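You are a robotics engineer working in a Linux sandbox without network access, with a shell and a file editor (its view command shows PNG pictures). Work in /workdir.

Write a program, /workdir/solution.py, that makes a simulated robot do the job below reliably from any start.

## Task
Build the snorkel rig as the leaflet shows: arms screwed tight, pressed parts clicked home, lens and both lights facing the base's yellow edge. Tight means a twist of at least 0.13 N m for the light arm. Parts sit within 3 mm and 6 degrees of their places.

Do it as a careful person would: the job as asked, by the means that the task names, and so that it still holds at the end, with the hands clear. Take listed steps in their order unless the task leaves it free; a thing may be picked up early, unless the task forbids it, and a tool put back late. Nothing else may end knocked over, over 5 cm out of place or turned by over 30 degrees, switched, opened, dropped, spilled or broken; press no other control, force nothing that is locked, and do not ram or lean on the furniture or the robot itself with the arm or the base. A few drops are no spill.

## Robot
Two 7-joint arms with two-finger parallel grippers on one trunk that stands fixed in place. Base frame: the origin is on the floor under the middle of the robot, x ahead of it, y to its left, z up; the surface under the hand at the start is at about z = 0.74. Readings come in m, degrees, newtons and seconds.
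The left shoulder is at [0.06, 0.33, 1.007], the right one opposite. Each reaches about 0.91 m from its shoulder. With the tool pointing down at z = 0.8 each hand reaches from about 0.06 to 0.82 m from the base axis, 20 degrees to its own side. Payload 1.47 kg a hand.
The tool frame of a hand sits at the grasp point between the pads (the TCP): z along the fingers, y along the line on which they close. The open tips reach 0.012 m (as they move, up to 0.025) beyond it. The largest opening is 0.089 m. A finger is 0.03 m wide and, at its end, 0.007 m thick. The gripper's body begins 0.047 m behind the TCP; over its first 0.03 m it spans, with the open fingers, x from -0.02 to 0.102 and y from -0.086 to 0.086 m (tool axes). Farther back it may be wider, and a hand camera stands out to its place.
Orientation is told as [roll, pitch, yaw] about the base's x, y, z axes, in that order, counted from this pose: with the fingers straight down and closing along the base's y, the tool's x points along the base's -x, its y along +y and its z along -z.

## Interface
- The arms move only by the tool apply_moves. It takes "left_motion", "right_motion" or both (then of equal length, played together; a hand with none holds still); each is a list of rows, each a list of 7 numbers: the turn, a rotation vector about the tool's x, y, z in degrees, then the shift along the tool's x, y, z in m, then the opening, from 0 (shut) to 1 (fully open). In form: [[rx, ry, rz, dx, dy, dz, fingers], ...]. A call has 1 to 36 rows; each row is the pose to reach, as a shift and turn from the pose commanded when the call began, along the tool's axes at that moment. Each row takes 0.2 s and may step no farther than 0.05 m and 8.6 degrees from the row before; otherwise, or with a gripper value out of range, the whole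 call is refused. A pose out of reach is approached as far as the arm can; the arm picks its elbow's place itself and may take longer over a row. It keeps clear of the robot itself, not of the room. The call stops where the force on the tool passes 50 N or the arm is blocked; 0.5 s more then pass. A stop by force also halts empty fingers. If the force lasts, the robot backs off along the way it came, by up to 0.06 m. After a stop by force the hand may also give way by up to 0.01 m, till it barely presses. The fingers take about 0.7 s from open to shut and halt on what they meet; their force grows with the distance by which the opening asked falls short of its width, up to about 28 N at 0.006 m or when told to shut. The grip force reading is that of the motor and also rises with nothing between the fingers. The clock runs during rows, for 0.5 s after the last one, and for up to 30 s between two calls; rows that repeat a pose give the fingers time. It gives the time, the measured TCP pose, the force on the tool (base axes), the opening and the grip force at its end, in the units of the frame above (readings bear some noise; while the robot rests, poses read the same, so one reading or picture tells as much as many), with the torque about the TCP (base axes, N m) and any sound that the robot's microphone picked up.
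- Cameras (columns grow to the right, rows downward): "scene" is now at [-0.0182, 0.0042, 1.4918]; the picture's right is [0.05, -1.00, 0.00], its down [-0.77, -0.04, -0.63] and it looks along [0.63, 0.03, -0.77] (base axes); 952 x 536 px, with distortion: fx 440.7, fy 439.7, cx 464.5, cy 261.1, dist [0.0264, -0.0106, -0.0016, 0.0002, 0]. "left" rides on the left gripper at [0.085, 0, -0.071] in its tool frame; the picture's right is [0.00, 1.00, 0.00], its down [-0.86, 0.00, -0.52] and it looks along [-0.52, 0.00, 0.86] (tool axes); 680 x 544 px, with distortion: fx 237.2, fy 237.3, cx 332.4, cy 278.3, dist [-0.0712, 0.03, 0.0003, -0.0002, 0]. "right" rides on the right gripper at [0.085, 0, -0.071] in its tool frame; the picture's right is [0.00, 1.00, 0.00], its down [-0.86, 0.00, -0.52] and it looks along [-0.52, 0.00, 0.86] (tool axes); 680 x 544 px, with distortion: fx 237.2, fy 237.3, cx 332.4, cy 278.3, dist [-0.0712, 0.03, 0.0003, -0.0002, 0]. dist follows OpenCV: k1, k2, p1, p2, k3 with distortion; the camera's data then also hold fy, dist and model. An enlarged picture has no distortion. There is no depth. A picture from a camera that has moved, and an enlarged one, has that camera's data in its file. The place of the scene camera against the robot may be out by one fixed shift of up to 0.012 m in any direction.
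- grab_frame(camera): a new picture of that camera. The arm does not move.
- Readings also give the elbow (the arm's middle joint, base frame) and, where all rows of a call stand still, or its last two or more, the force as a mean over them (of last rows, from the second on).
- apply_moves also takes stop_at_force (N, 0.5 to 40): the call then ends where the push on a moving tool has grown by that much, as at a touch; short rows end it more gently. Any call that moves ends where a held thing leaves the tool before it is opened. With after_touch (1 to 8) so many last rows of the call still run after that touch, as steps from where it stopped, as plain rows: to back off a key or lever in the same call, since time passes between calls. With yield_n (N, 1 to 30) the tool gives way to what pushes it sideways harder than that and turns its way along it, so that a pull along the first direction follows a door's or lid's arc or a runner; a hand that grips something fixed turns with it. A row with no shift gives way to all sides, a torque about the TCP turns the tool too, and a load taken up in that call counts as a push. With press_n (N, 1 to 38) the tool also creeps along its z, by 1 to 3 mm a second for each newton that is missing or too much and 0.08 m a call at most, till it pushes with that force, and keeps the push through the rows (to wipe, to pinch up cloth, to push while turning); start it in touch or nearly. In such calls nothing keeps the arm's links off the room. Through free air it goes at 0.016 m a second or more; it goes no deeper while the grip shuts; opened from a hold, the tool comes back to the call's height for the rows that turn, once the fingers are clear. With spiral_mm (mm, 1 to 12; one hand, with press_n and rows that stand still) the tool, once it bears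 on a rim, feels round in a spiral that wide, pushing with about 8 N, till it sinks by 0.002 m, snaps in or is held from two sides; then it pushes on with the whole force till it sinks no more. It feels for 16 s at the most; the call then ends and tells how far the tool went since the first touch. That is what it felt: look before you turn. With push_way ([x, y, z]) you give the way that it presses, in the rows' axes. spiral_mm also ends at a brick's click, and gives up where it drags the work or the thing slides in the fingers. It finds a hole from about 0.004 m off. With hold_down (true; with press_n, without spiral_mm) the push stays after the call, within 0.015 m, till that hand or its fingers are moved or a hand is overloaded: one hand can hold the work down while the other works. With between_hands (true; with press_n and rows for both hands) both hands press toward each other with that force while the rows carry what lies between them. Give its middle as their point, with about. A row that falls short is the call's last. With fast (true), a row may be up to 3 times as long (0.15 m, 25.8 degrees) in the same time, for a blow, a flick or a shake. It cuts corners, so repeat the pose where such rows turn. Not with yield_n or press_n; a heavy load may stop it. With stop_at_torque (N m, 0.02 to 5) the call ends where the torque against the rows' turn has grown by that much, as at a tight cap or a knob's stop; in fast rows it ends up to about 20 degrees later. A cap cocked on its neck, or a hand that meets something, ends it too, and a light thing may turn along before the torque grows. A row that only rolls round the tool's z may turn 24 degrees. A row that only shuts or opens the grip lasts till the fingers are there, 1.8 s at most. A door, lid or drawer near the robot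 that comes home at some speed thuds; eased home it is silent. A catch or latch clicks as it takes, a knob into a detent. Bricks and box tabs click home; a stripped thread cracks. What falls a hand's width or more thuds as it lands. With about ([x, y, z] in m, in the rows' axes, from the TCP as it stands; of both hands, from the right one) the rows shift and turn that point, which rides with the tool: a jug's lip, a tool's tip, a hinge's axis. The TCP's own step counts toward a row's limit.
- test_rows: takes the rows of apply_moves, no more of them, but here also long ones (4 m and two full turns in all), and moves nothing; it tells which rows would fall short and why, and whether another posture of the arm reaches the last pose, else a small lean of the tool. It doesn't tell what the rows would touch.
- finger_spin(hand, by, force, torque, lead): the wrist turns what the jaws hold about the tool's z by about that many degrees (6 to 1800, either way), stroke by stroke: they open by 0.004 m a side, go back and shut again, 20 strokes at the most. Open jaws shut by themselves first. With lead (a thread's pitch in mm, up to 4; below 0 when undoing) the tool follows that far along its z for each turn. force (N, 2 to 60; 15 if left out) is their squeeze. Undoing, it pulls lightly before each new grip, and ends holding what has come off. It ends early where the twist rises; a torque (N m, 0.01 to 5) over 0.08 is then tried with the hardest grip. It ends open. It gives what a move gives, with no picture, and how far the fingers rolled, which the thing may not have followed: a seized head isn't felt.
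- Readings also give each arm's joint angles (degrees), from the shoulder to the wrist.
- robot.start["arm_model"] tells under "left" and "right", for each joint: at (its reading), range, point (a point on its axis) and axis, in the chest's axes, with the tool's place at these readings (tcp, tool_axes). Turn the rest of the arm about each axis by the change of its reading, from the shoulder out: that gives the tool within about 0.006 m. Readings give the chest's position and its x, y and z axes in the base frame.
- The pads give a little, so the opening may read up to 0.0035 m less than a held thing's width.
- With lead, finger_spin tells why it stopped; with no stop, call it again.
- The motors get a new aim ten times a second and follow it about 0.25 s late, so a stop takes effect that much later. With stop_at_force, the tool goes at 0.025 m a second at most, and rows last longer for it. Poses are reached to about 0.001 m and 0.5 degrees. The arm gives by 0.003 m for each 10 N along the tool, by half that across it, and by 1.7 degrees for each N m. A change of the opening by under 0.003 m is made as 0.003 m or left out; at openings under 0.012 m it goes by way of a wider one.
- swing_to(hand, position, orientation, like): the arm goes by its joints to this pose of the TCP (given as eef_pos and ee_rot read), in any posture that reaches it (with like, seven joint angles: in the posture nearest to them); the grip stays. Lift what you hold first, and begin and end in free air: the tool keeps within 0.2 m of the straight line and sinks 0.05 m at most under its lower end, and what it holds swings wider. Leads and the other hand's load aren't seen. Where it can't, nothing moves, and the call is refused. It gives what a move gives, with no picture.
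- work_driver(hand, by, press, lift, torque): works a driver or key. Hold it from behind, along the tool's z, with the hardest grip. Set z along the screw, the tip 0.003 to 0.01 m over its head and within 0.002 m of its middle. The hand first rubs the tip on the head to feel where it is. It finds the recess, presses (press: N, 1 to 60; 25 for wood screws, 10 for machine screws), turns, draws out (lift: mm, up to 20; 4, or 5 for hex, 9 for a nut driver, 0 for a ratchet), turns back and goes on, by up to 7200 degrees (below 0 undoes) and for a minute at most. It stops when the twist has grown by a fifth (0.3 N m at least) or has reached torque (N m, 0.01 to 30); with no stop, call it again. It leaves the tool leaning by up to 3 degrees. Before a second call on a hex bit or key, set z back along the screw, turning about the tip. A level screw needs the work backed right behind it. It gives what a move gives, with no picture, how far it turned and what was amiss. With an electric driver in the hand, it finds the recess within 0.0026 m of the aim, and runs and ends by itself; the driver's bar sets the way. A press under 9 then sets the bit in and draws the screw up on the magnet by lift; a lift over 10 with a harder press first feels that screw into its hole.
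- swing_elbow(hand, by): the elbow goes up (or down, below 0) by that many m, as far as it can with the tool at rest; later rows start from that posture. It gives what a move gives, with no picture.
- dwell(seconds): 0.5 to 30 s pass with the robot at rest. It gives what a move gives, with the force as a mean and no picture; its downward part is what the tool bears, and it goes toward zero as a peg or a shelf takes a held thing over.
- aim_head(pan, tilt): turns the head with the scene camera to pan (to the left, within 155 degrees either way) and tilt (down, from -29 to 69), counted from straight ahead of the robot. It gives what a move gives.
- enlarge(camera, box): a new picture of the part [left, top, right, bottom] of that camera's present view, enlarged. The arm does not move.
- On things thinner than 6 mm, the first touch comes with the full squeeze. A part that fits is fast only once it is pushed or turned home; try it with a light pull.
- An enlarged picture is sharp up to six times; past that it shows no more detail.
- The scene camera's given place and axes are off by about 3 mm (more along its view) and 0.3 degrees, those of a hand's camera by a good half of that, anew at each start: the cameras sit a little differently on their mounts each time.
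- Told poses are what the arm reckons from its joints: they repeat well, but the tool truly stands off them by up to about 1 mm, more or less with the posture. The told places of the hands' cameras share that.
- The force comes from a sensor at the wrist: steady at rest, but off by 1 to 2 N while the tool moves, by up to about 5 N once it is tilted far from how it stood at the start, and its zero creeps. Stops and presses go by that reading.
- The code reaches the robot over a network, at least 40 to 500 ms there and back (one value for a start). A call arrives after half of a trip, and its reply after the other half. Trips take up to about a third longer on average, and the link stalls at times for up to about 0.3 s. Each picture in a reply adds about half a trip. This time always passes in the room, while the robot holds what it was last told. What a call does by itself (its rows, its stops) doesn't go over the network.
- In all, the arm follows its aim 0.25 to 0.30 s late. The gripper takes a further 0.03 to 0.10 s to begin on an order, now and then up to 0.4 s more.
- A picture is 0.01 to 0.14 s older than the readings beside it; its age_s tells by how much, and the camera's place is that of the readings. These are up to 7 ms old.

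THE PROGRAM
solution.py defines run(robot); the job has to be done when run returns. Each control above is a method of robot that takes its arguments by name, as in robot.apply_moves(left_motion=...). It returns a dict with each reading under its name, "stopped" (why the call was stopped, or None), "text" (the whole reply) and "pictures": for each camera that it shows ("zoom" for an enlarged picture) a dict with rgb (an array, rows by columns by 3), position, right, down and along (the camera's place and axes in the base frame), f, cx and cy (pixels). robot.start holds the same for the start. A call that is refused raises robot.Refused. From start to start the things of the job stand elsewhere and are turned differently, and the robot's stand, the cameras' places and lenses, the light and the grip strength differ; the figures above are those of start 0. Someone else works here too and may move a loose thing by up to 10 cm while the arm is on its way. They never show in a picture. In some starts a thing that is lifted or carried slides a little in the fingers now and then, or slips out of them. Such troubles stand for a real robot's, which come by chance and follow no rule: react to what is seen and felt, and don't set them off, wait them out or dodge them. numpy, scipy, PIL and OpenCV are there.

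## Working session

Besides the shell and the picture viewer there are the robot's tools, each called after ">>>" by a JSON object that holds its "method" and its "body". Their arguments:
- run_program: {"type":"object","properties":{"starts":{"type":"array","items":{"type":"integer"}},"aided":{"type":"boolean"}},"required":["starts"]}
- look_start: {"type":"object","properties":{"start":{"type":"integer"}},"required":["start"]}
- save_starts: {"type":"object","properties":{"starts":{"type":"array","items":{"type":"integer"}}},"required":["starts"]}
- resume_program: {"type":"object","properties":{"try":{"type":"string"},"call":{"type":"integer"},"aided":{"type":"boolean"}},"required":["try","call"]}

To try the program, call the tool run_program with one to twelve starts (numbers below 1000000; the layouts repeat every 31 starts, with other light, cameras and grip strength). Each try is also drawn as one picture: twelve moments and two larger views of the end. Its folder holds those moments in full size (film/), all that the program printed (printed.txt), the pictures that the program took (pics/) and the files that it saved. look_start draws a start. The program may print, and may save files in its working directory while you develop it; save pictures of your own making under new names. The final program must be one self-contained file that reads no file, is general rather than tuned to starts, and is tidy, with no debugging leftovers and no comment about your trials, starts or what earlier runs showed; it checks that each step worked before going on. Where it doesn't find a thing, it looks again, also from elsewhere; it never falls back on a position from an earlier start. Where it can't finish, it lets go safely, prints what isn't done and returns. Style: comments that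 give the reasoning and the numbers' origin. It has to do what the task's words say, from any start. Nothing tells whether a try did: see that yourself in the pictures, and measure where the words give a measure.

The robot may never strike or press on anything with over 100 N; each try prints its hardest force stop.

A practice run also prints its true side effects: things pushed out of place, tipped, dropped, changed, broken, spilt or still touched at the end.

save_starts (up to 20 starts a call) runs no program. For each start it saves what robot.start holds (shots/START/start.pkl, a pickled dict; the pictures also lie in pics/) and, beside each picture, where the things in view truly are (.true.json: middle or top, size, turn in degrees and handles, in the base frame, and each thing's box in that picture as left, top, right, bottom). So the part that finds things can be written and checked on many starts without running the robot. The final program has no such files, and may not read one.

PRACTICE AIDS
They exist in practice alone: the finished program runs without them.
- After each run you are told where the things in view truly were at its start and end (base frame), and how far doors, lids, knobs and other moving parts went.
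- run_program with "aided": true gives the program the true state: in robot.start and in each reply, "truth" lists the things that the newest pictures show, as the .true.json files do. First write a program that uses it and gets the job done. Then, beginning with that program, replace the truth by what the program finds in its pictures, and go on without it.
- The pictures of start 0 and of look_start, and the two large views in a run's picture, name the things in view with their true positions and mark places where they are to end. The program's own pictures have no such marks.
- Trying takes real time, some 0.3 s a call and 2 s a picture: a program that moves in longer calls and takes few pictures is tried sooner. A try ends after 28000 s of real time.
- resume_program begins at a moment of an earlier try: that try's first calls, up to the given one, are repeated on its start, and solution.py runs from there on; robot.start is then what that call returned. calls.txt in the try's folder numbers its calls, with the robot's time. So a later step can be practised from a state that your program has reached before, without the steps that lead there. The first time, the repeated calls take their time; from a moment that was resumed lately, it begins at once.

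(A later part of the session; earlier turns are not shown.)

```bash
cd /workdir && cat src/50_work.py
```

```text
# ----------------------------------------------------------------------------------------------
# The work
# ----------------------------------------------------------------------------------------------

CATCH = 3 * MM  # a catch holds a part up by under 2 mm, a rim that it has missed by over 5 mm
ATTEMPTS = 12  # at one seat; a slip or a moved part costs one each


class Builder:
    def __init__(self, robot):
        self.robot, self.bench = robot, Bench()
        self.hands = [Hand(robot, name) for name in ("left", "right")]
        self.head = self.last_overview = None
        self.barred = []  # (hand, tool pose) pairs that have failed for the present seat
        self.subject = None  # the thing that was last chosen for that seat

    # ---- Moving about

    def travel(self, hand, goal, purpose, opening=None):
        """Takes a hand through free air to a pose, once the other is home; tells whether it got there.

        If it doesn't, or couldn't go on to the pose that is the purpose of it, that one is barred.
        """
        cloud = self.bench.cloud()
        cramped = opening and opening > hand.opening + MM and clearance(hand, hand.aim, opening, cloud) < 3 * MM
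        self.park(None if cramped else hand)
        if opening:
            hand.set_opening(opening)
        poses = find_way(hand, goal, cloud)
        if poses and hand.reaches([*poses, purpose]) and hand.follow(poses):
            return True
        self.barred.append((hand, purpose))
        return False

    def park(self, but=None):
        for hand in self.hands:
            if hand is not but and distance(hand.aim, hand.home) > 0.02:
                poses = find_way(hand, hand.home, self.bench.cloud())
                arrived = poses and hand.follow(poses)
                if not arrived and hand.aim[2, 3] < hand.home[2, 3]:
                    hand.grope((hand.home[2, 3] - hand.aim[2, 3]) * UP, 0.005)
                if not arrived or np.abs(hand.joints - HOME_JOINTS).max() > 45:
                    hand.swing_home()

    def hover(self, points, earlier=(), hands=None):
        """Brings an empty hand's camera to where it looks down on these points; gives that hand, or None.

        It likes to be 55 degrees away from the earlier views, which may take a slanting one.
        """
        middle, cloud = points.mean(0), self.bench.cloud()
        tall = [body for body in self.bench.bodies() if body[0].gap(carry(inverse(body[1]), [middle])) > 0.01]
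        options = []
        for hand, roll, height, nearer, ahead in itertools.product(
                hands or self.hands, range(-120, 121, 30), (0.1, 0.16, 0.24), (0, 0.06, 0.12), (-0.04, 0.04)[:1 + bool(earlier)]):
            axes = tool_axes(hand.bearing(middle) + 180 + roll)
            inward = unit((hand.shoulder - middle) * (1, 1, 0))
            T = pose(middle + height * UP + ahead * axes[:, 0] + nearer * inward, axes)
            if np.isfinite(hand.effort(T)):
                frame = hand.camera.frame(T)
                unseen = 1 - frame.shows(points[::max(1, len(points) // 40)], tall).mean()
                alike = max([np.cos(np.radians(55)), *(unit(frame.eye - middle) @ unit(each.view.eye - middle) for each in earlier)])
                options.append((hand.effort(T) + 8 * (height + nearer) + 4 * unseen + 6 * alike, hand, T))
        roomy = (option for option in sorted(options, key=first) if clearance(*option[1:], WIDEST, cloud) > 0.02)
        for _, hand, T in itertools.islice(roomy, 0, 20, 4):
            if self.travel(hand, T, T, WIDEST):
                return hand
        return None

    # ---- Looking

    def overview(self, fine):
        """The table from the head, with both hands out of the way: in one picture, or finer in four."""
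        self.park()
        self.head.whole.blockers = [hand.upper_arm() for hand in self.hands]
        zone = level_grid((0.2, 1.11), (-0.75, 0.76), 0.1).reshape(-1, 3)
        if self.bench.rim is not None:
            zone = np.vstack([np.c_[self.bench.rim, np.full(4, z)] for z in (TABLE_Z, TABLE_Z + 0.05)])
        view = self.head.panorama(zone) if fine else self.head.look(zone)
        self.last_overview = Finder(view, self.head.table_rgb, np.array([0.6, 0, TABLE_Z]))
        return self.last_overview

    def survey(self):
        """Checks with the head that each thing is still at its place, and seeks those that aren't."""
        bench = self.bench
        sought = bench.review(self.overview(fine=False)) + bench.missing()
        if sought:
            finder, before = self.overview(fine=True), bench.base.pose
            if bench.base in sought:
                bench.seek(finder, [bench.base], FROM_AFAR)
                # With parts on it the base's two ends look alike, but a shove doesn't turn it right round.
                if angle_between(bench.base.pose, before) > 90:
                    bench.base.lay(bench.base.pose @ upright(0, 0, 0, 180))
            bench.seek(finder, [thing for thing in sought if thing is not bench.base], FROM_AFAR)
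        bench.check_heading(self.last_overview.view)
        self.note_strays()

    def note_strays(self):
        """While a part is missing, any odd patch in the last overview may be it, and is kept clear of."""
        bench = self.bench
        bench.strays = self.last_overview.strays(bench.bodies(), bench.rim) if bench.missing() else []

    def examine(self, hand, thing, radius=0.025):
        """Takes a loose thing's exact pose from the hand camera, about radius from where it was; gives its score."""
        view = hand.camera.look(carry(thing.pose, thing.kind.rough.hull), radius)
        return self.bench.pin_down(hand.camera.finder(view, thing.middle), thing, radius)

    def give_up_on(self, thing, believed):
        self.bench.mistaken.append((thing.kind, carry(believed, thing.kind.shape.middle)))
        thing.lose(believed)

    def inspect(self, hand, thing, radius=0.025):
        believed = thing.pose
        if self.examine(hand, thing, radius) < FOUND:
            self.give_up_on(thing, believed)
            raise Trouble(f"the {thing.kind.name} isn't where it was")

    def study(self, thing):
        """Looks at a loose thing till views from two sides agree, since one alone can suit a wrong pose;
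        tells whether it is there."""
        believed, score = thing.pose, FOUND * bool(thing.views)
        for _ in range(3):
            if len(thing.views) < 2 and (hand := self.hover(carry(thing.pose, thing.kind.rough.hull), thing.views)):
                score = self.examine(hand, thing)
        if score < FOUND:
            self.give_up_on(thing, believed)
        self.note_strays()
        return score >= FOUND

    def hunt(self, thing, seat=None):
        """Seeks with the hands' cameras what the head can't make out: at its seat, at odd patches, where it
        was lost, where its colour shows, round the rig that may hide it, and then all over the table."""
        bench, kind, finder, last = self.bench, thing.kind, self.last_overview, thing.last
        if seat and last is not None and np.hypot(*(last - seat.pose(bench))[:2, 3]) < 0.08:
            hand = self.hover(carry(seat.pose(bench), kind.rough.hull))
            if hand and self.verify(hand, thing, seat, felt=False):
                return self.note_strays()
        places = [points.mean(0) for points in bench.strays[:2] if len(points) > 20]
        places += [] if last is None else [carry(last, kind.shape.middle)]
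        places += finder.seeds(kind, finder.rivals(kind, bench.bodies()), bench.rim)[:2]
        places += [] if thing is bench.base else list(carry(bench.base.pose, [(0, 0.1, 0), (0, -0.1, 0)]))
        grid = level_grid((0.34, 0.8), (-0.6, 0.61), 0.2).reshape(-1, 3)
        places += sorted(grid[bench.inland(grid) > 0.04], key=lambda place: np.linalg.norm(place - (places or grid)[0]))
        for place in places:
            patch = level_grid(*[(-0.1, 0.11)] * 2, 0.05, 0).reshape(-1, 3) + (*place[:2], TABLE_Z + 0.03)
            if hand := self.hover(patch):
                close = hand.camera.finder(hand.camera.look(patch, 0.05), patch.mean(0))
                bench.seek(close, [thing], FROM_NEAR)
                if thing.loose is not None:
                    thing.views = [close]
                    if self.study(thing):
                        return
                    thing.last = last
        raise Trouble(f"the {kind.name} is nowhere to be seen")

    def measure_hold(self, hand, views=()):
        """Takes from the hand camera how the part sits in the jaws; tells whether it has slid much."""
        kind, tool, before, others = hand.held.kind, hand.aim, hand.hold, self.bench.bodies()
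        views = [hand.camera.look(carry(tool @ before, kind.rough.hull), 0.015), *views]
        if kind.soft:
            fingers = [(finger_shape(round(hand.width / MM)), tool)]
            views = [view.narrowed(hand.opening / hand.width).place(view.pose, fingers) for view in views]
        finder = hand.camera.finder(views[0], carry(tool @ before, kind.shape.middle))
        pads, down = np.array([0, 0, tip_reach(hand.width) - 0.005]), unit(-tool[2, :3] * (1, 0, 1))
        # The pads fix the part along their closing line and against two of its turns, even when it slips.
        axes = tool[:3, :3] @ np.c_[np.cross(Y, down), Y, down]
        gripped = stiffness((0.4, 0.4, 0.7), (0.15, 0.3, 0.1), axes)
        sliding = stiffness((0.4, 0.15, 0.7), (0.3, 0.3, 2), axes)
        swivelling = stiffness((0.7, 4, 1.5), (2, 0.4, 2), axes)

        def fitted(spread, swivel=0, slide=0):
            """One view hardly tells a part that is turned and farther off from one that isn't. So the score
            has to pay for each mm and degree of slip, and least for a plain slide under the part's weight."""
            T = tool @ nudged(before, np.r_[0, np.radians(swivel), 0, slide * MM * down], pads)
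            T, _ = fit(views, [(kind.shape, T)], spread, 3 * MM, others)
            slip = offset_from(inverse(tool) @ T, before, pads)
            degrees, (aside, sunk) = np.degrees(abs(slip[1])), np.abs(slip[3:] @ np.c_[np.cross(Y, down), down]) / MM
            score = finder.score(kind, T, others)[0]
            return score - min(0.2, 0.015 * degrees + 0.025 * aside + 0.007 * sunk), score, inverse(tool) @ T, slip

        best = fitted(gripped)
        if best[0] < 0.85:
            best = max(best, *(fitted(sliding, 0, slide) for slide in (0, 3, 6, 10, 15, 22)), key=first)
        if best[0] < 0.75:
            starts = itertools.product((0, -10, 10, -22, 22, -40, 40), (0, 5, 10))
            best = max(best, *(fitted(swivelling, *start) for start in starts), key=first)
        _, score, hold, slip = best
        if score < 0.3:
            raise Trouble(f"the {kind.name} can't be made out in the hand")
        hand.hold, slid = hold, np.linalg.norm(slip[3:]) > 3 * MM or np.linalg.norm(slip[:3]) > np.radians(3)
        if slid:
            hand.firmness = max(hand.firmness - slip[5], MM)
        return slid

    def locate_rig(self, views, others):
        """Takes the base's pose from all that is mounted on it, since a press may have shifted it."""
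        bench = self.bench
        flat = upright(*bench.base.pose[:2, 3], TABLE_Z, yaw_of(bench.base.pose))
        rig = [(bench.base.kind.shape, flat), *bench.riders(bench.base, flat)]
        others = [*others, *(thing.body for thing in bench.placed(bench.base) if thing.seat is None)]
        best = (flat, 0.0)
        # Its 3 mm walls can hold a fit that is one edge out, above all along the base, where few edges tell.
        near = np.array([0 * X, X, -X, 2 * X, -2 * X, Y, -Y]) * 3 * MM
        for good, shifts in ((1, near), (0.55, level_grid(*[(-9 * MM, 10 * MM)] * 2, 6 * MM, 0).reshape(-1, 3))):
            if best[1] < good:
                best = max(best, best_fit(views, rig, shifts @ flat[:3, :3].T, RIG_ON_TABLE, 4 * MM, others), key=second)
        if best[1] < 0.3:
            raise Trouble("the base isn't where it was")
        bench.base.lay(best[0])

    def set_up(self):
        """Clears the head's view, learns where everything is, and sets the three cameras right."""
        bench, base = self.bench, self.bench.base
        for hand in self.hands:
            if self.head is None:
                hand.camera.calibrate()
                hand.move(shifted(hand.aim, UP * max(0.0, 1.05 - hand.aim[2, 3])))
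                hand.swing_home()
        self.robot.aim_head(pan=0, tilt=52)
        self.head = Camera(self.robot, "scene", self.robot.grab_frame(camera="scene")["pictures"]["scene"])
        finder = self.overview(fine=True)
        bench.find_table(finder)
        bench.seek(finder, [thing for thing in bench.things if thing.kind.name != "leaflet"], FROM_AFAR)
        self.note_strays()

        # The head's camera may be out by 12 mm and 0.3 degrees, or 24 mm on the table. A hand's look at the
        # base sets it right, and all that it saw.
        if base.pose is None:
            self.hunt(base)
        if not (hand := self.hover(carry(base.pose, base.kind.rough.hull))):
            raise Trouble("no hand gets over the base")
        self.inspect(hand, base, 0.035)
        self.park()
        view = self.head.look(carry(base.pose, base.kind.rough.hull), 0.03)
        shifts = level_grid(*[(-24 * MM, 25 * MM)] * 2, 6 * MM, 0).reshape(-1, 3)
        T, met = best_fit([view], [base.body], shifts, stiffness(0.2, 8), 5 * MM, bench.bodies(base))
        if met < 0.4:
            raise Trouble("the base has been moved")
        told, true = view.pose, self.head.whole.place(base.pose @ inverse(T) @ view.pose).pose
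        for thing in bench.placed(base):
            pixel = view.place(told).project(thing.middle)
            thing.lay(shifted(thing.pose, view.place(true).on_level(pixel, thing.middle[2])[0] - thing.middle))

    # ---- Taking and leaving

    def choose(self, seat):
        """The nearest part that has a route to this seat, with that route; failing that, what is in its way."""
        bench = self.bench
        loose = sorted((thing for thing in bench.all(seat.kind.name) if thing.loose is not None),
                       key=lambda thing: distance(thing.pose, seat.pose(bench)))
        near = [other for other in bench.placed(bench.base, *bench.all(*FURNITURE)) for thing in loose[:1]
                if other.seat is None and 0 < np.linalg.norm(other.middle - thing.middle) < 0.12]
        # Neighbours are moved only once the part itself has been studied, in case it was misjudged.
        others = near if loose and len(loose[0].views) > 1 else []
        for thing, goal in [*zip(loose, itertools.repeat(seat)), *zip(others, itertools.repeat(None))]:
            route = Route(bench, self.hands, thing, goal, barred=self.barred)
            if route.found:
                self.subject = thing
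                return thing, route
        self.subject = loose[0] if loose else None
        self.barred = []
        raise Trouble(f"no grasp takes the {seat.kind.name} home")
< truncated lines 262-290 >
...y([*hand.steps([grasp]), grasp])
            if hand.load()[2] > 3:
                hand.bear(0)
            hand.set_opening(0)
            if abs(hand.opening - route.width) > min(0.005, route.width / 2):
                hand.set_opening(route.width + JAW_ROOM)
                thing.views = []
                raise Trouble(f"the jaws missed the {kind.name}")
        except Trouble:
            hand.move(backed(hand.aim, STANDOFF), metres=0.02)
            raise
        hand.held, hand.hold = thing, inverse(hand.aim) @ thing.pose
        hand.width, hand.firmness = route.width, route.firm
        thing.lay(None)
        return True

    def lift(self, hand, least):
        """Draws the held part straight up, by least or till it is clear of all else.

        No part weighs 2 N, so with 4 N something hangs on it: then it goes back and is let go.
        """
        thing, start, cloud = hand.held, hand.aim, self.bench.cloud()
        for height in np.arange(least, least + 0.125, 0.01):
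            if thing.kind.rough.gap(carry(inverse(shifted(start, height * UP) @ hand.hold), cloud)).min() > 3 * MM:
                break
        for _ in range(5):
            touched = hand.feel((start[2, 3] + height - hand.aim[2, 3]) * UP, 0.005, 4.5)
            if not touched and hand.load()[2] > -4:
                return
            if hand.load()[2] < -4:
                break
        hand.grope((start[2, 3] - hand.aim[2, 3]) * UP, 0.002)
        thing.lay(hand.aim @ hand.hold)
        self.barred.append((hand, start))
        self.let_go(hand)
        raise Trouble(f"the {thing.kind.name} is caught")

    def let_go(self, hand, room=RELEASE):
        hand.held = None
        hand.set_opening(hand.width + room)
        hand.move(backed(hand.aim, 0.05), metres=0.015)

    def put_down(self, hand, place):
        """Stands the held thing on the table, unless it has slid so much that this has to be planned anew."""
        thing, tool = hand.held, place @ inverse(hand.hold)
        if not self.travel(hand, shifted(tool, 0.025 * UP), tool):
            return
        with contextlib.suppress(Trouble):  # what can't be made out is lowered by feel alone
            if self.measure_hold(hand):
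                return
        hand.move(shifted(place @ inverse(hand.hold), 0.02 * UP), metres=0.015)
        if not hand.grope(-0.016 * UP, 0.004):
            hand.grope(-0.006 * UP, 0.001)
        thing.lay(place)
        self.let_go(hand, JAW_ROOM)
        self.inspect(hand, thing, 0.015)

    def clear_hands(self):
        """Puts down whatever is held: in a stable way if that can be done, else as it hangs."""
        for hand, attempt in itertools.product(self.hands, range(8)):
            if thing := hand.held:
                route, spots = Route(self.bench, self.hands, thing, None, hand, self.barred), self.bench.free_spots()
                if route.found:
                    self.put_down(hand, route.end)
                elif spots:
                    place = spots[attempt % len(spots)]
                    self.put_down(hand, thing.kind.lying((hand.aim @ hand.hold)[:3, :3], *place))
        if any(hand.held for hand in self.hands):
            raise Trouble("there is nowhere to put a part down")

    # ---- Mounting

    def lookout(self, hand, seat, tool):
        """The pose near a seat from which the camera sees most of its mouth past the held part."""
        bench, load = self.bench, (hand.held.kind.rough, hand.hold)
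        receiver, cloud = seat.receiver.thing if seat.receiver else bench.base, bench.cloud()
        over = shifted(tool, (seat.travel + 0.02) * UP)
        room = min(0.01, clearance(hand, over, hand.opening, cloud, load)) - MM

        def merit(T):
            if not np.isfinite(hand.effort(T)) or clearance(hand, T, hand.opening, cloud, load) < room:
                return -np.inf
            others = [(hand.held.kind.shape, T @ hand.hold), *bench.bodies(receiver)]
            points, _, weight, _ = hand.camera.frame(T).edges_of(*receiver.body, others, seat.zone(bench))
            nearest = np.linalg.norm(points[:, None] - seat.zone(bench)[0], axis=2).argmin(1)
            return np.bincount(nearest, weight, len(seat.mouths)).min()
        ahead = unit(tool[:3, 0] * (1, 1, 0))
        return max([over, *(shifted(over, turn(UP, a) @ ahead * 0.035) for a in range(90, 271, 45))], key=merit)

    def sight(self, hand, seat):
        """Measures the part in the hand and its seat with the same camera; tells whether the part has slid."""
        bench, kind = self.bench, hand.held.kind
        mouths, span = seat.zone(bench)
        wide = hand.camera.look(carry(bench.base.pose, bench.base.kind.rough.hull), 0.01)
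        close = [hand.camera.look(np.vstack([mouth - span * UP / 2, mouth]), 0.8 * span) for mouth in mouths]
        slid = self.measure_hold(hand, close)
        load = (kind.shape, hand.aim @ hand.hold)
        self.locate_rig([wide, *close], [load])
        receiver = seat.receiver.thing if seat.receiver else bench.base
        nominal = bench.base.pose @ seat.receiver.place if seat.receiver else bench.base.pose
        T, met = fit(close, [receiver.body], stiffness((0.15, 0.15, 0.5), (1, 1, 0.3)), 2 * MM,
                     [load, *bench.bodies(receiver)], nominal, seat.zone(bench))
        if met > 0.35 and seat.receiver:
            receiver.seat = inverse(bench.base.pose) @ T
        elif met > 0.35:
            receiver.lay(T)
        return slid

    def spiral(self, hand):
        """Feels round on the rim for the way in, lightly, since 7 N sideways would drag the base."""
        why = hand.play([hand.aim] * 3, press_n=5, spiral_mm=3, push_way=(-UP @ hand.aim[:3, :3]).tolist())
        return not re.search("slid|drag", str(why))

    def peck(self, hand):
        """Seeks the way in by straight touches. A spiral high on the rig would rock it and walk it round.

        A peg's chamfer and play take up 1.5 mm, so places 2.2 mm apart in two rings leave no gap.
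        """
        rim = hand.aim
        for radius, first_angle in ((2.2, 0), (3.8, 30), (4.4, 0)):
            for angle in range(first_angle, 360, 60):
                over = shifted(rim, (turn(UP, angle) @ X * radius + 2 * UP) * MM)
                hand.play([shifted(hand.aim, (over - hand.aim)[2, 3] * UP), over, over])
                hand.feel(-5 * MM * UP, force=6)
                if hand.pose[2, 3] < rim[2, 3] - MM:
                    return True
        return False

    def insert(self, hand, seat, level):
        """Lowers the part till the hand is at this level; tells whether it got as far as the catch or thread.

        A light touch stops it first. Then it pushes harder, as a chamfer or a snug fit may ask, and if that
        doesn't help it searches, once.
        """
        enough, may_search = seat.travel - 2.5 * MM if seat.fixing == "screw" else CATCH, True
        for force in (4, *[9] * 7):
            before = hand.pose[2, 3] - level
            hand.feel(-(before + 2.5 * MM) * UP, force=force)
            if hand.pose[2, 3] - level < enough:
                return True
            if before - (hand.pose[2, 3] - level) > MM:
                hand.bear(0)
            elif may_search and (self.peck(hand) if seat.aimed else self.spiral(hand)):
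                may_search = False
            else:
                break
        return False

    def press(self, hand):
        """Presses harder step by step till the catch clicks, as push fits take 6 to 30 N; tells whether it holds."""
        for push in (7, 13, 19, 25, 30, 34):
            if not hand.clicked:
                hand.bear(push)
        hand.bear(0)
        if hand.clicked:
            return True
        # No click was heard, so a pull has to tell; 4 N is too little to raise the base.
        hand.bear(-4)
        hand.bear(-4)
        holds = hand.load()[2] < -3
        hand.bear(0)
        return holds

    def screw(self, hand, seat, level):
        """Runs an arm down its thread; tells whether it came tight, and at the bottom."""
        axis = seat.pose(self.bench)[:3, 3]
        # The wrist turns about the tool's own axis, so that is where the arm has to be.
        if np.hypot(*hand.hold[:2, 3]) > 1.5 * MM or lean_of(hand.hold @ pose(rotation=HANGING)) > 2:
            hand.set_opening(hand.width + RELEASE)
            hand.move(pose((*axis[:2], hand.aim[2, 3]), tool_axes(yaw_and_lean(hand.aim)[0])))
        fresh, tight, turned = hand.pose[2, 3] - level > CATCH, False, 0
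        for twist in TWISTS:
            if not tight:
                tight, rolled = hand.spin(1440, twist)
                turned += rolled
        # The thread takes three turns. Tight within the first, it has started askew.
        if fresh and tight and turned < 360:
            hand.spin(-540, TWISTS[0])
            return False
        return tight

    def drive(self, hand, seat, level):
        """Takes the held part down into its seat, makes it fast and lets go; False if it sticks, still held."""
        thing, base, start, hand.clicked = hand.held, self.bench.base, hand.aim, False
        if not self.insert(hand, seat, level):
            return False
        # The part has found the seat, so that is where the rig is, whether it was misjudged or has been dragged.
        base.lay(shifted(base.pose, (hand.pose - start)[:3, 3] * (1, 1, 0)))
        if seat.fixing == "press" and not self.press(hand):
            return False
        felt = seat.fixing != "screw" or self.screw(hand, seat, level)
        thing.lose(shifted(seat.pose(self.bench), np.clip(hand.pose[2, 3] - level, 0, seat.travel) * UP))
        self.let_go(hand)
        self.verify(hand, thing, seat, felt)
        if seat.thing is None:
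            raise Trouble(f"the {thing.kind.name} isn't home")
        return True

    def mount(self, hand, seat, end):
        """Puts the held part in its seat, unless it has slid so much that this has to be planned anew."""
        bench = self.bench
        spin = inverse(seat.pose(bench)) @ end
        for _ in range(2):
            tool = seat.pose(bench) @ spin @ inverse(hand.hold)
            if not self.travel(hand, self.lookout(hand, seat, tool), tool) or self.sight(hand, seat):
                return
            tool = seat.pose(bench) @ spin @ inverse(hand.hold)
            hand.move(*(shifted(tool, (seat.travel + over) * UP) for over in (0.015, 0.003)), metres=0.015)
            hand.unloaded = hand.force
            if self.drive(hand, seat, tool[2, 3]):
                return
            self.lift(hand, tool[2, 3] + seat.travel + 0.015 - hand.aim[2, 3])
        self.barred.append((hand, tool))
        raise Trouble(f"the {seat.kind.name} doesn't go in")

    def verify(self, hand, thing, seat, felt):
        """Looks whether a part is in its seat, on its way in, or not there; tells whether it was seen.

        Unless it is plainly home it is also looked at from another side. If it was felt to go home,
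        a poor sight of it will do; what has to be made fast counts only then.
        """
        bench, kind, finders = self.bench, thing.kind, []
        home, others = seat.pose(bench), bench.bodies(thing)
        hull = carry(home, kind.rough.hull)
        points = np.vstack([hull, hull + min(seat.travel, 0.03) * UP])

        def fitted(rise):
            T, _ = fit([finder.view for finder in finders], [(kind.shape, shifted(home, rise * UP))],
                       stiffness((1, 1, 3), (0.4, 0.4, 3)), 4 * MM, others)
            return np.mean([finder.score(kind, T, others)[0] for finder in finders]) - 0.1 * (rise > 0), T

        while hand:
            finders.insert(0, hand.camera.finder(hand.camera.look(points, 0.012), hull.mean(0)))
            score, T = fitted(0)
            if score < 0.75:
                score, T = max(map(fitted, np.arange(0, seat.travel + 0.005, 0.005)), key=first)
            plain = score > FOUND and (T - home)[2, 3] < 4 * MM
            hand = None if plain or len(finders) > 1 else self.hover(points, finders)
        if score < (0.25 if felt else FOUND):
            return False
        rise = (T - home)[2, 3] if felt else seat.rise(bench, T)
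        if felt if seat.fixing else rise < 4 * MM:
            thing.seat, seat.thing = inverse(bench.base.pose) @ home, thing
        else:
            thing.lay(T, finders)
        return True

    def fill(self, seat):
        """Brings a part to this seat, by way of the table where it has to; each turn of the loop plans anew."""
        bench, goal = self.bench, seat
        self.clear_hands()
        self.survey()
        # After a failed attempt, how the part lies is not taken on trust.
        if self.subject and self.subject.loose is not None:
            self.subject.views = []
            self.study(self.subject)
        for thing in bench.missing():
            if thing.kind is seat.kind and seat.thing is None:
                self.hunt(thing, seat)
        for _ in range(30):
            if seat.thing:
                return
            if hand := next((hand for hand in self.hands if hand.held), None):
                route = Route(bench, self.hands, hand.held, goal, hand, self.barred)
                if not route.found:
                    break
                if route.final:
                    self.mount(hand, seat, route.end)
                else:
                    self.put_down(hand, route.end)
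                continue
            thing, route = self.choose(seat)
            hand, goal = route.hand, route.seat
            if self.take(thing, route):
                # A part that is already part of the way in is driven on from there.
                rise = seat.rise(bench, hand.aim @ hand.hold) if goal else np.inf
                if rise > seat.mouths[0, 2] - 2 * MM or not self.drive(hand, seat, hand.aim[2, 3] - rise):
                    self.lift(hand, LIFT)
        if seat.thing is None:
            raise Trouble(f"no way takes the {seat.kind.name} home")

    def persist(self, step, *arguments):
        """Takes a step up again after each trouble; gives the last one if it never got through."""
        self.barred, self.bench.mistaken, self.subject, trouble = [], [], None, None
        for _ in range(ATTEMPTS):
            try:
                return step(*arguments)
            except Exception as error:  # a refused call or a fit that breaks down is met like any Trouble
                trouble = error
        return trouble

    def build(self):
        seats = leaflet_seats()
        trouble = self.persist(self.set_up)
        for seat in seats:
            trouble = trouble or self.persist(self.fill, seat)
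        self.persist(self.clear_hands)
        self.persist(self.park)
        if trouble:
            print(f"Stopped: {trouble}. Not mounted:", ", ".join(seat.kind.name for seat in seats if not seat.thing))
        else:
            print("The snorkel rig is built.")


def run(robot):
    Builder(robot).build()
```

```bash
cd /workdir && sed -n 258,295p src/50_work.py; echo -------; cat src/28_bench.py
```

```text
                return thing, route
        self.subject = loose[0] if loose else None
        self.barred = []
        raise Trouble(f"no grasp takes the {seat.kind.name} home")

    def take(self, thing, route):
        """Shuts the route's hand on a loose thing; tells whether it did, or has first to plan anew."""
        hand, kind = route.hand, thing.kind
        # How an askew thing lies takes two views to tell, and its grasp's own view may be a poor one.
        if not thing.views and self.bench.rested(thing, thing.pose) is None:
            points = carry(thing.pose, kind.rough.hull)
            if looker := self.hover(points, hands=[hand]) or self.hover(points):
                self.inspect(looker, thing)
                return False
        thing.lay(route.start, thing.views)
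        planned = route.start @ route.grasp
        if not self.travel(hand, backed(planned, STANDOFF), planned, route.width + JAW_ROOM):
            return False
        self.inspect(hand, thing)
        grasp = thing.pose @ route.grasp
        if distance(grasp, planned) > 0.008 or angle_between(grasp, planned) > 6:
            return False
        hand.move(backed(grasp, 0.04))
        hand.unloaded = hand.force
        try:
            if hand.grope(0.0375 * grasp[:3, 2], 0.004):
                self.barred.append((hand, grasp))
                raise Trouble(f"the hand met something over the {kind.name}")
            self.inspect(hand, thing, 0.008)
            if distance(thing.pose @ route.grasp, grasp) > 0.005 or angle_between(thing.pose @ route.grasp, grasp) > 8:
                raise Trouble(f"the {kind.name} has moved")
            grasp = thing.pose @ route.grasp
            hand.play([*hand.steps([grasp]), grasp])
            if hand.load()[2] > 3:
                hand.bear(0)
            hand.set_opening(0)
            if abs(hand.opening - route.width) > min(0.005, route.width / 2):
                hand.set_opening(route.width + JAW_ROOM)
-------
# ----------------------------------------------------------------------------------------------
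# What is known of the table and the things on it
# ----------------------------------------------------------------------------------------------

FOUND, SURE = 0.5, 0.65  # scores: a wrong thing or pose stays under the first, a right one mostly passes the second
FURNITURE = ("leaflet", "board", "stand", "rest")
ON_TABLE, ASKEW = stiffness((0.3, 0.3, 5), (6, 6, 0.3)), stiffness(8, (6, 6, 0.3))
CLOSE_FLAT, CLOSE_ASKEW = stiffness((0.3, 0.3, 5), (6, 6, 0.5)), stiffness(8, 7)
RIG_ON_TABLE = stiffness((0.1, 0.1, 1.5), (3, 3, 0.5))

# Rounds of a search: the score that counts, how many of the usual, fallen and tumbled ways of lying
# are tried, at how many patches of the thing's colour, and how far round each (in the thing's radii).
FROM_AFAR = ((0.7, 1, 5, 0.6), (0.6, 1, 5, 0.6), (0.6, 2, 5, 0.6), (FOUND, 2, 5, 0.6), (FOUND, 1, 5, 1.0))
FROM_NEAR = ((0.75, 2, 3, 0.9), (FOUND, 3, 2, 0.9))


def lowered(kind, T, eye, floor=TABLE_Z):
    """T slid along the line of sight, which a picture tells least about, till the thing touches a level floor."""
    way = eye - carry(T, kind.shape.middle)
    return shifted(T, way / way[2] * (floor - carry(T, kind.shape.hull)[:, 2].min()))


class Thing:
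    """A thing of the kit: loose at a pose, mounted at a seat (a pose on the base), or neither:
    then it is in a hand or not found."""

    def __init__(self, kind, base=None):
        self.kind, self.base = kind, base
        self.loose = self.seat = None
        self.views = []  # finders of the hands' cameras, since it came to lie where it is
        self.last = None  # its likeliest pose while it is lost

    @property
    def pose(self):
        if self.seat is None:
            return self.loose
        return None if self.base.pose is None else self.base.pose @ self.seat

    @property
    def body(self):
        return self.kind.shape, self.pose

    @property
    def middle(self):
        return carry(self.pose, self.kind.shape.middle)

    def lay(self, T, views=()):
        self.loose, self.views = T, list(views)
        if T is not None:
            self.last = None

    def lose(self, last):
        self.loose, self.views, self.last = None, [], last


class Bench:
    def __init__(self):
        self.base = Thing(KINDS["base"])
        self.things = [self.base] + [Thing(kind, self.base) for kind in KINDS.values() if kind.name != "base"
                                     for _ in range(kind.count)]
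        self.rim = None
        self.covered = np.zeros((0, 3))  # points of the table that the head doesn't see bare
        self.strays = []  # point clouds of what the head sees there and can't name
        self.mistaken = []  # (kind, place) of finds that a close look didn't bear out

    def all(self, *names):
        return [thing for thing in self.things if thing.kind.name in names]

    def placed(self, *without):
        return [thing for thing in self.things if thing.pose is not None and thing not in without]

    def missing(self):
        return [thing for thing in self.things
                if thing.loose is None and thing.seat is None and thing.kind.name not in FURNITURE]

    def bodies(self, *without):
        return [thing.body for thing in self.placed(*without)]

    def riders(self, thing, T):
        """The mounted parts that come along if this thing is at T: none but for the base."""
        return [(other.kind.shape, T @ other.seat) for other in self.things
                if other.seat is not None and thing is self.base]

    def inland(self, points):
        """How far inside the table's rim each point lies."""
        return np.array([cv2.pointPolygonTest(self.rim, (float(p[0]), float(p[1])), True) for p in points])

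    def rested(self, thing, T, eye=None):
        """T set exactly as the thing has to rest there, or None if it may be leaning on something.

        Clear of all else it lies on the table in one of its few ways. Among other things only standing
        upright is sure: on the table or a holder, or at any height in a seat of the rig.
        """
        kind, floor = thing.kind, TABLE_Z
        points, middle = carry(T, kind.rough.hull), carry(T, kind.shape.middle)
        if all(shape.gap(carry(inverse(P), points)).min() > 8 * MM for shape, P in self.bodies(thing)):
            down = T[:3, :3] @ kind.downs[(kind.downs @ T[2, :3]).argmin()]
            flat = pose(middle, resting(down) @ T[:3, :3]) @ pose(-kind.shape.middle)
            return lowered(kind, flat, middle + UP if eye is None else eye) if down[2] < np.cos(np.radians(160)) else None
        for name, height in (("stand", 6), ("board", 12), ("base", 10)):
            holder, = self.all(name)
            if holder is not thing and holder.pose is not None:
                if holder.kind.shape.gap(carry(inverse(holder.pose), [[*T[:2, 3], TABLE_Z + 5 * MM]])) < 0:
                    floor = max(TABLE_Z + height * MM, T[2, 3] if name == "base" else 0)
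        return upright(*T[:2, 3], floor, yaw_of(T)) if lean_of(T) < 3 and abs(T[2, 3] - floor) < 3 * MM else None

    def cloud(self, *without):
        """Points on all that a hand could hit, the wall behind the table included."""
        ends = self.rim[np.argsort(self.rim[:, 0])[2:]]
        wall = [(*xy, z) for xy in np.linspace(*ends, 40) for z in np.arange(TABLE_Z, 1.3, 0.04)]
        lost = [carry(thing.last, thing.kind.cloud) for thing in self.missing() if thing.last is not None]
        known = [carry(thing.pose, thing.kind.cloud) for thing in self.placed(*without)]
        return np.vstack([wall, *known, *lost, *self.strays])

    def free_spots(self, *without, count=6):
        """Places with room to put a part down, seen to be bare, near the robot where both hands get at them."""
        spots = level_grid((0.3, 0.62), (-0.5, 0.5), 0.02).reshape(-1, 3)
        room = np.minimum(cKDTree(self.cloud(*without)[:, :2]).query(spots[:, :2])[0], self.inland(spots))
        unsure = cKDTree(self.covered).query(spots)[0] < 0.05
        merit = np.minimum(room, 0.11) - 0.15 * np.hypot(spots[:, 0] - 0.4, 0.5 * spots[:, 1]) - 0.1 * unsure
        merit[room < 0.05] = -np.inf
        picks = []
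        while len(picks) < count and np.isfinite(merit.max()):
            picks.append(spots[merit.argmax()])
            merit[np.linalg.norm(spots - picks[-1], axis=1) < 0.1] = -np.inf
        return picks

    def find_table(self, finder):
        """Takes the table's rim, and the leaflet from the wide patch of table that it hides."""
        grid = level_grid((0.1, 1.25), (-0.85, 0.85), 5 * MM)

        def largest(mask, rows, columns):
            mask = cv2.morphologyEx(mask.astype(np.uint8), cv2.MORPH_OPEN, np.ones((rows, columns), np.uint8))
            _, labels, stats, _ = cv2.connectedComponentsWithStats(mask, connectivity=4)
            return labels == 1 + stats[1:, 4].argmax() if len(stats) > 1 else mask > 0
        top = largest(finder.bare(grid), 5, 5)
        self.rim = cv2.boxPoints(cv2.minAreaRect(grid[top][:, :2].astype(np.float32)))
        within = (self.inland(grid.reshape(-1, 3)) > 0.02).reshape(top.shape)
        patch = grid[largest(within & ~top, 9, 61)]
        if len(patch):
            leaflet, = self.all("leaflet")
            kind, foot = leaflet.kind, patch[patch[:, 0] < patch[:, 0].min() + 0.05]
            T = pose((foot[:, 0].min(), foot[:, 1].mean(), TABLE_Z), turn(UP, -90) @ kind.usual[0])
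            fits = [fit([finder.view], [(kind.shape, shifted(T, by))], stiffness((1, 1, 5), (20, 20, 1)), 0.012)[0]
                    for by in level_grid((-0.18, 0.1), (-0.06, 0.061), 0.015, 0).reshape(-1, 3)]
            leaflet.lay(max(fits, key=lambda P: finder.rating(kind, P, [])))

    def review(self, finder):
        """Notes where the table is bare; gives the loose things that the view no longer shows at their places."""
        grid = level_grid((0.24, 0.7), (-0.58, 0.58), 5 * MM)
        self.covered = grid[cv2.dilate(finder.bare(grid).astype(np.uint8), np.ones((2, 2))) == 0]

        def gone(thing):
            others = self.bodies(thing)
            T, _ = fit([finder.view], [thing.body], stiffness(1, 3), 3 * MM, others)
            score, in_sight = finder.score(thing.kind, T, others)
            return in_sight > 0.3 and (score < 0.45 or distance(T, thing.pose) > 0.008)
        return [thing for thing in self.placed(*self.all("leaflet")) if thing.seat is None and gone(thing)]

    def check_heading(self, view):
        """Work on the rig can turn it about a post, and from an arm's top a hand doesn't see that.

        The head's word on it is good to half a degree, where the fit meets over 60 % of the edges.
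        """
        base = self.base
        others = [thing.body for thing in self.placed(base) if thing.seat is None]

        def fitted(degrees, x):
            T = base.pose @ pose((x, 0, 0), turn(UP, degrees)) @ pose((-x, 0, 0))
            return fit([view], [(base.kind.shape, T), *self.riders(base, T)], RIG_ON_TABLE, 4 * MM, others)
        T, met = fitted(0, 0)
        if met < 0.6:
            T, met = max(itertools.starmap(fitted, itertools.product((-8, -5, -2, 2, 5, 8), (-0.1, 0, 0.1))), key=second)
        if met > 0.6 and angle_between(T, base.pose) > 1:
            base.lay(T)

    def settled(self, kind, T, eye):
        """T slid along the line of sight till the thing rests on the table, the base or a wooden holder."""
        if kind.name in FURNITURE or kind.name == "base" or kind.raised and lean_of(T) < 20:
            return T
        holders = [thing.body for thing in self.all("board", "stand", "rest", "base") if thing.pose is not None]
        for height in range(17):
            T = lowered(kind, T, eye, TABLE_Z + height * MM)
            if all(shape.gap(carry(inverse(P) @ T, kind.rough.hull)).min() > -1.5 * MM for shape, P in holders):
                break
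        return T

    def clashes(self, kind, T):
        """Whether a part at this pose would sit deep inside another. Holders don't count: heights are found later."""
        points, middle = carry(T, kind.rough.patches[:, :3]), carry(T, kind.shape.middle)
        return kind.colour != "wood" and any(
            thing.kind is kind and np.linalg.norm(thing.middle - middle) < 0.02
            or (thing.kind.shape.gap(carry(inverse(thing.pose), points)) < 0).mean() > 0.04
            for thing in self.placed() if thing.kind.colour != "wood")

    def seek(self, finder, things, rounds):
        """Seeks these things anew. The surest finds are taken first, as they explain rival patches away.

        What isn't found stays where it was believed to be: an obstacle, and a place to look at closely.
        From afar it takes a good score to overrule what a hand's camera has seen.
        """
        believed, tried, eye = {thing: (thing.loose, thing.views) for thing in things}, {}, finder.view.eye
        for thing in things:
            thing.lay(None)
        for (least, ways, seeds, width), thing in itertools.product(rounds, things):
            if thing.loose is not None:
                continue
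            kind, known = thing.kind, self.bodies()
            best = (max(least, 0.75) if believed[thing][1] and rounds is FROM_AFAR else least, None)
            rivals, last = finder.rivals(kind, known), believed[thing][0] if thing.last is None else thing.last
            wrong = [place for other, place in self.mistaken if other is kind and rounds is FROM_AFAR]
            for way, place in itertools.product(range(ways), finder.seeds(kind, rivals, self.rim)[:seeds]):
                key = (kind.name, way, width, *np.round(place[:2] / 0.01))
                if key not in tried:
                    rotations = (kind.usual, kind.fallen, kind.tumbled)[way]
                    poses = kind.all_yaws(rotations, place, TABLE_Z + kind.raised * (way == 0), 15 * (way == 2))
                    spread = ASKEW if way or kind.askew else ON_TABLE
                    tried[key] = [fit([finder.view], [(kind.shape, self.settled(kind, T, eye))], spread, 5 * MM, known)[0]
                                  for T in finder.search(kind, poses, max(0.02, width * kind.shape.radius), rivals)]
                for T in tried[key]:
                    # A thing seldom tips over unless it was dropped, and seldom gets much over 10 cm away.
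                    doubt = way * (0.12 if thing.last is None and rounds is FROM_AFAR else 0.03)
                    doubt += 0 if last is None else 0.3 * max(0.0, distance(T, last) - 0.12)
                    rating = finder.rating(kind, T, known + self.riders(thing, T), rivals) - doubt
                    fresh = all(np.linalg.norm(carry(T, kind.shape.middle) - place) > 0.015 for place in wrong)
                    if rating > best[0] and fresh and not self.clashes(kind, T):
                        best = (rating, T)
                if best[0] > 0.8:
                    break
            thing.lay(best[1])
        for thing, (T, views) in believed.items():
            if thing.loose is not None:
                thing.lay(self.settled(thing.kind, thing.loose, eye))
            elif T is not None and not (thing.kind.count > 1 and self.clashes(thing.kind, T)):
                thing.lay(T, views)

    def pin_down(self, finder, thing, radius):
        """Takes a loose thing's exact pose from a close view, about radius from where it was; gives its score."""
        kind, before, others = thing.kind, thing.pose, self.bodies(thing)
        sure = 0.85 if kind.askew else SURE  # a light's barrel fits however it is rolled

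        def fitted(T, views, spread=CLOSE_ASKEW):
            T, _ = fit([each.view for each in views], [(kind.shape, T)], spread, 5 * MM, others)
            ratings = [each.rating(kind, T, others) for each in views]
            return min(ratings[0], np.mean(ratings)), T, views

        def flat(starts, views):
            poses = [P for P in (self.rested(thing, T, finder.view.eye) for T in starts) if P is not None]
            return max((fitted(P, views, CLOSE_FLAT) for P in poses), key=first, default=(-1, before, []))

        def climbed(starts, views):
            """A free fit can bend to the picture's errors, so it has to be clearly better than a flat one.
            Edges pull only from a few mm away, so it is also begun tipped to each side."""
            level = flat(starts, views)
            if level[0] > sure:
                return level
            best = max((fitted(T, views) for T in starts), key=first)
            tip = np.clip(6 * MM / kind.shape.radius, 0.06, 0.2)
            for _ in range(3):
                about = carry(best[1], kind.shape.middle)
                tipped = max((fitted(nudged(best[1], np.r_[way * tip, 0, 0, 0], about), views)
                              for way in (X, -X, Y, -Y)), key=first)
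                if tipped[0] < best[0] + 0.01:
                    break
                best = tipped
            level = max(level, flat([best[1]], views), key=first)
            return level if level[0] > best[0] - 0.08 else best

        @functools.cache
        def nearby():
            poses = kind.all_yaws([before[:3, :3], *(kind.usual if kind.askew else [])], carry(before, kind.shape.middle),
                                  carry(before, kind.shape.hull)[:, 2].min())
            return [before, *finder.search(kind, poses, radius, finder.rivals(kind, others))]

        @functools.cache
        def otherwise():
            self.seek(finder, [thing], FROM_NEAR)
            return [before if thing.pose is None else thing.pose]

        def sought(views):
            best = climbed([before], views) if len(views) > 1 else (-1, before, [])
            for starts in (nearby, otherwise):
                if best[0] < sure:
                    found = climbed(starts(), views)
                    best = found if found[0] > best[0] + 0.08 else best
            return best

        # Earlier views tell what one alone can't, but count only as long as the thing hasn't moved.
        score, T, views = sought([finder, *thing.views[:2]])
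        if score < FOUND and len(views) > 1:
            score, T, views = sought([finder])
        for flipped in [T @ flip for flip in kind.flips]:
            if fitted(flipped, views)[0] > score and (found := climbed([flipped], views))[0] > score + 0.03:
                score, T, views = found
        thing.lay(kind.nearest_alike(T, before), views)
        return score
```

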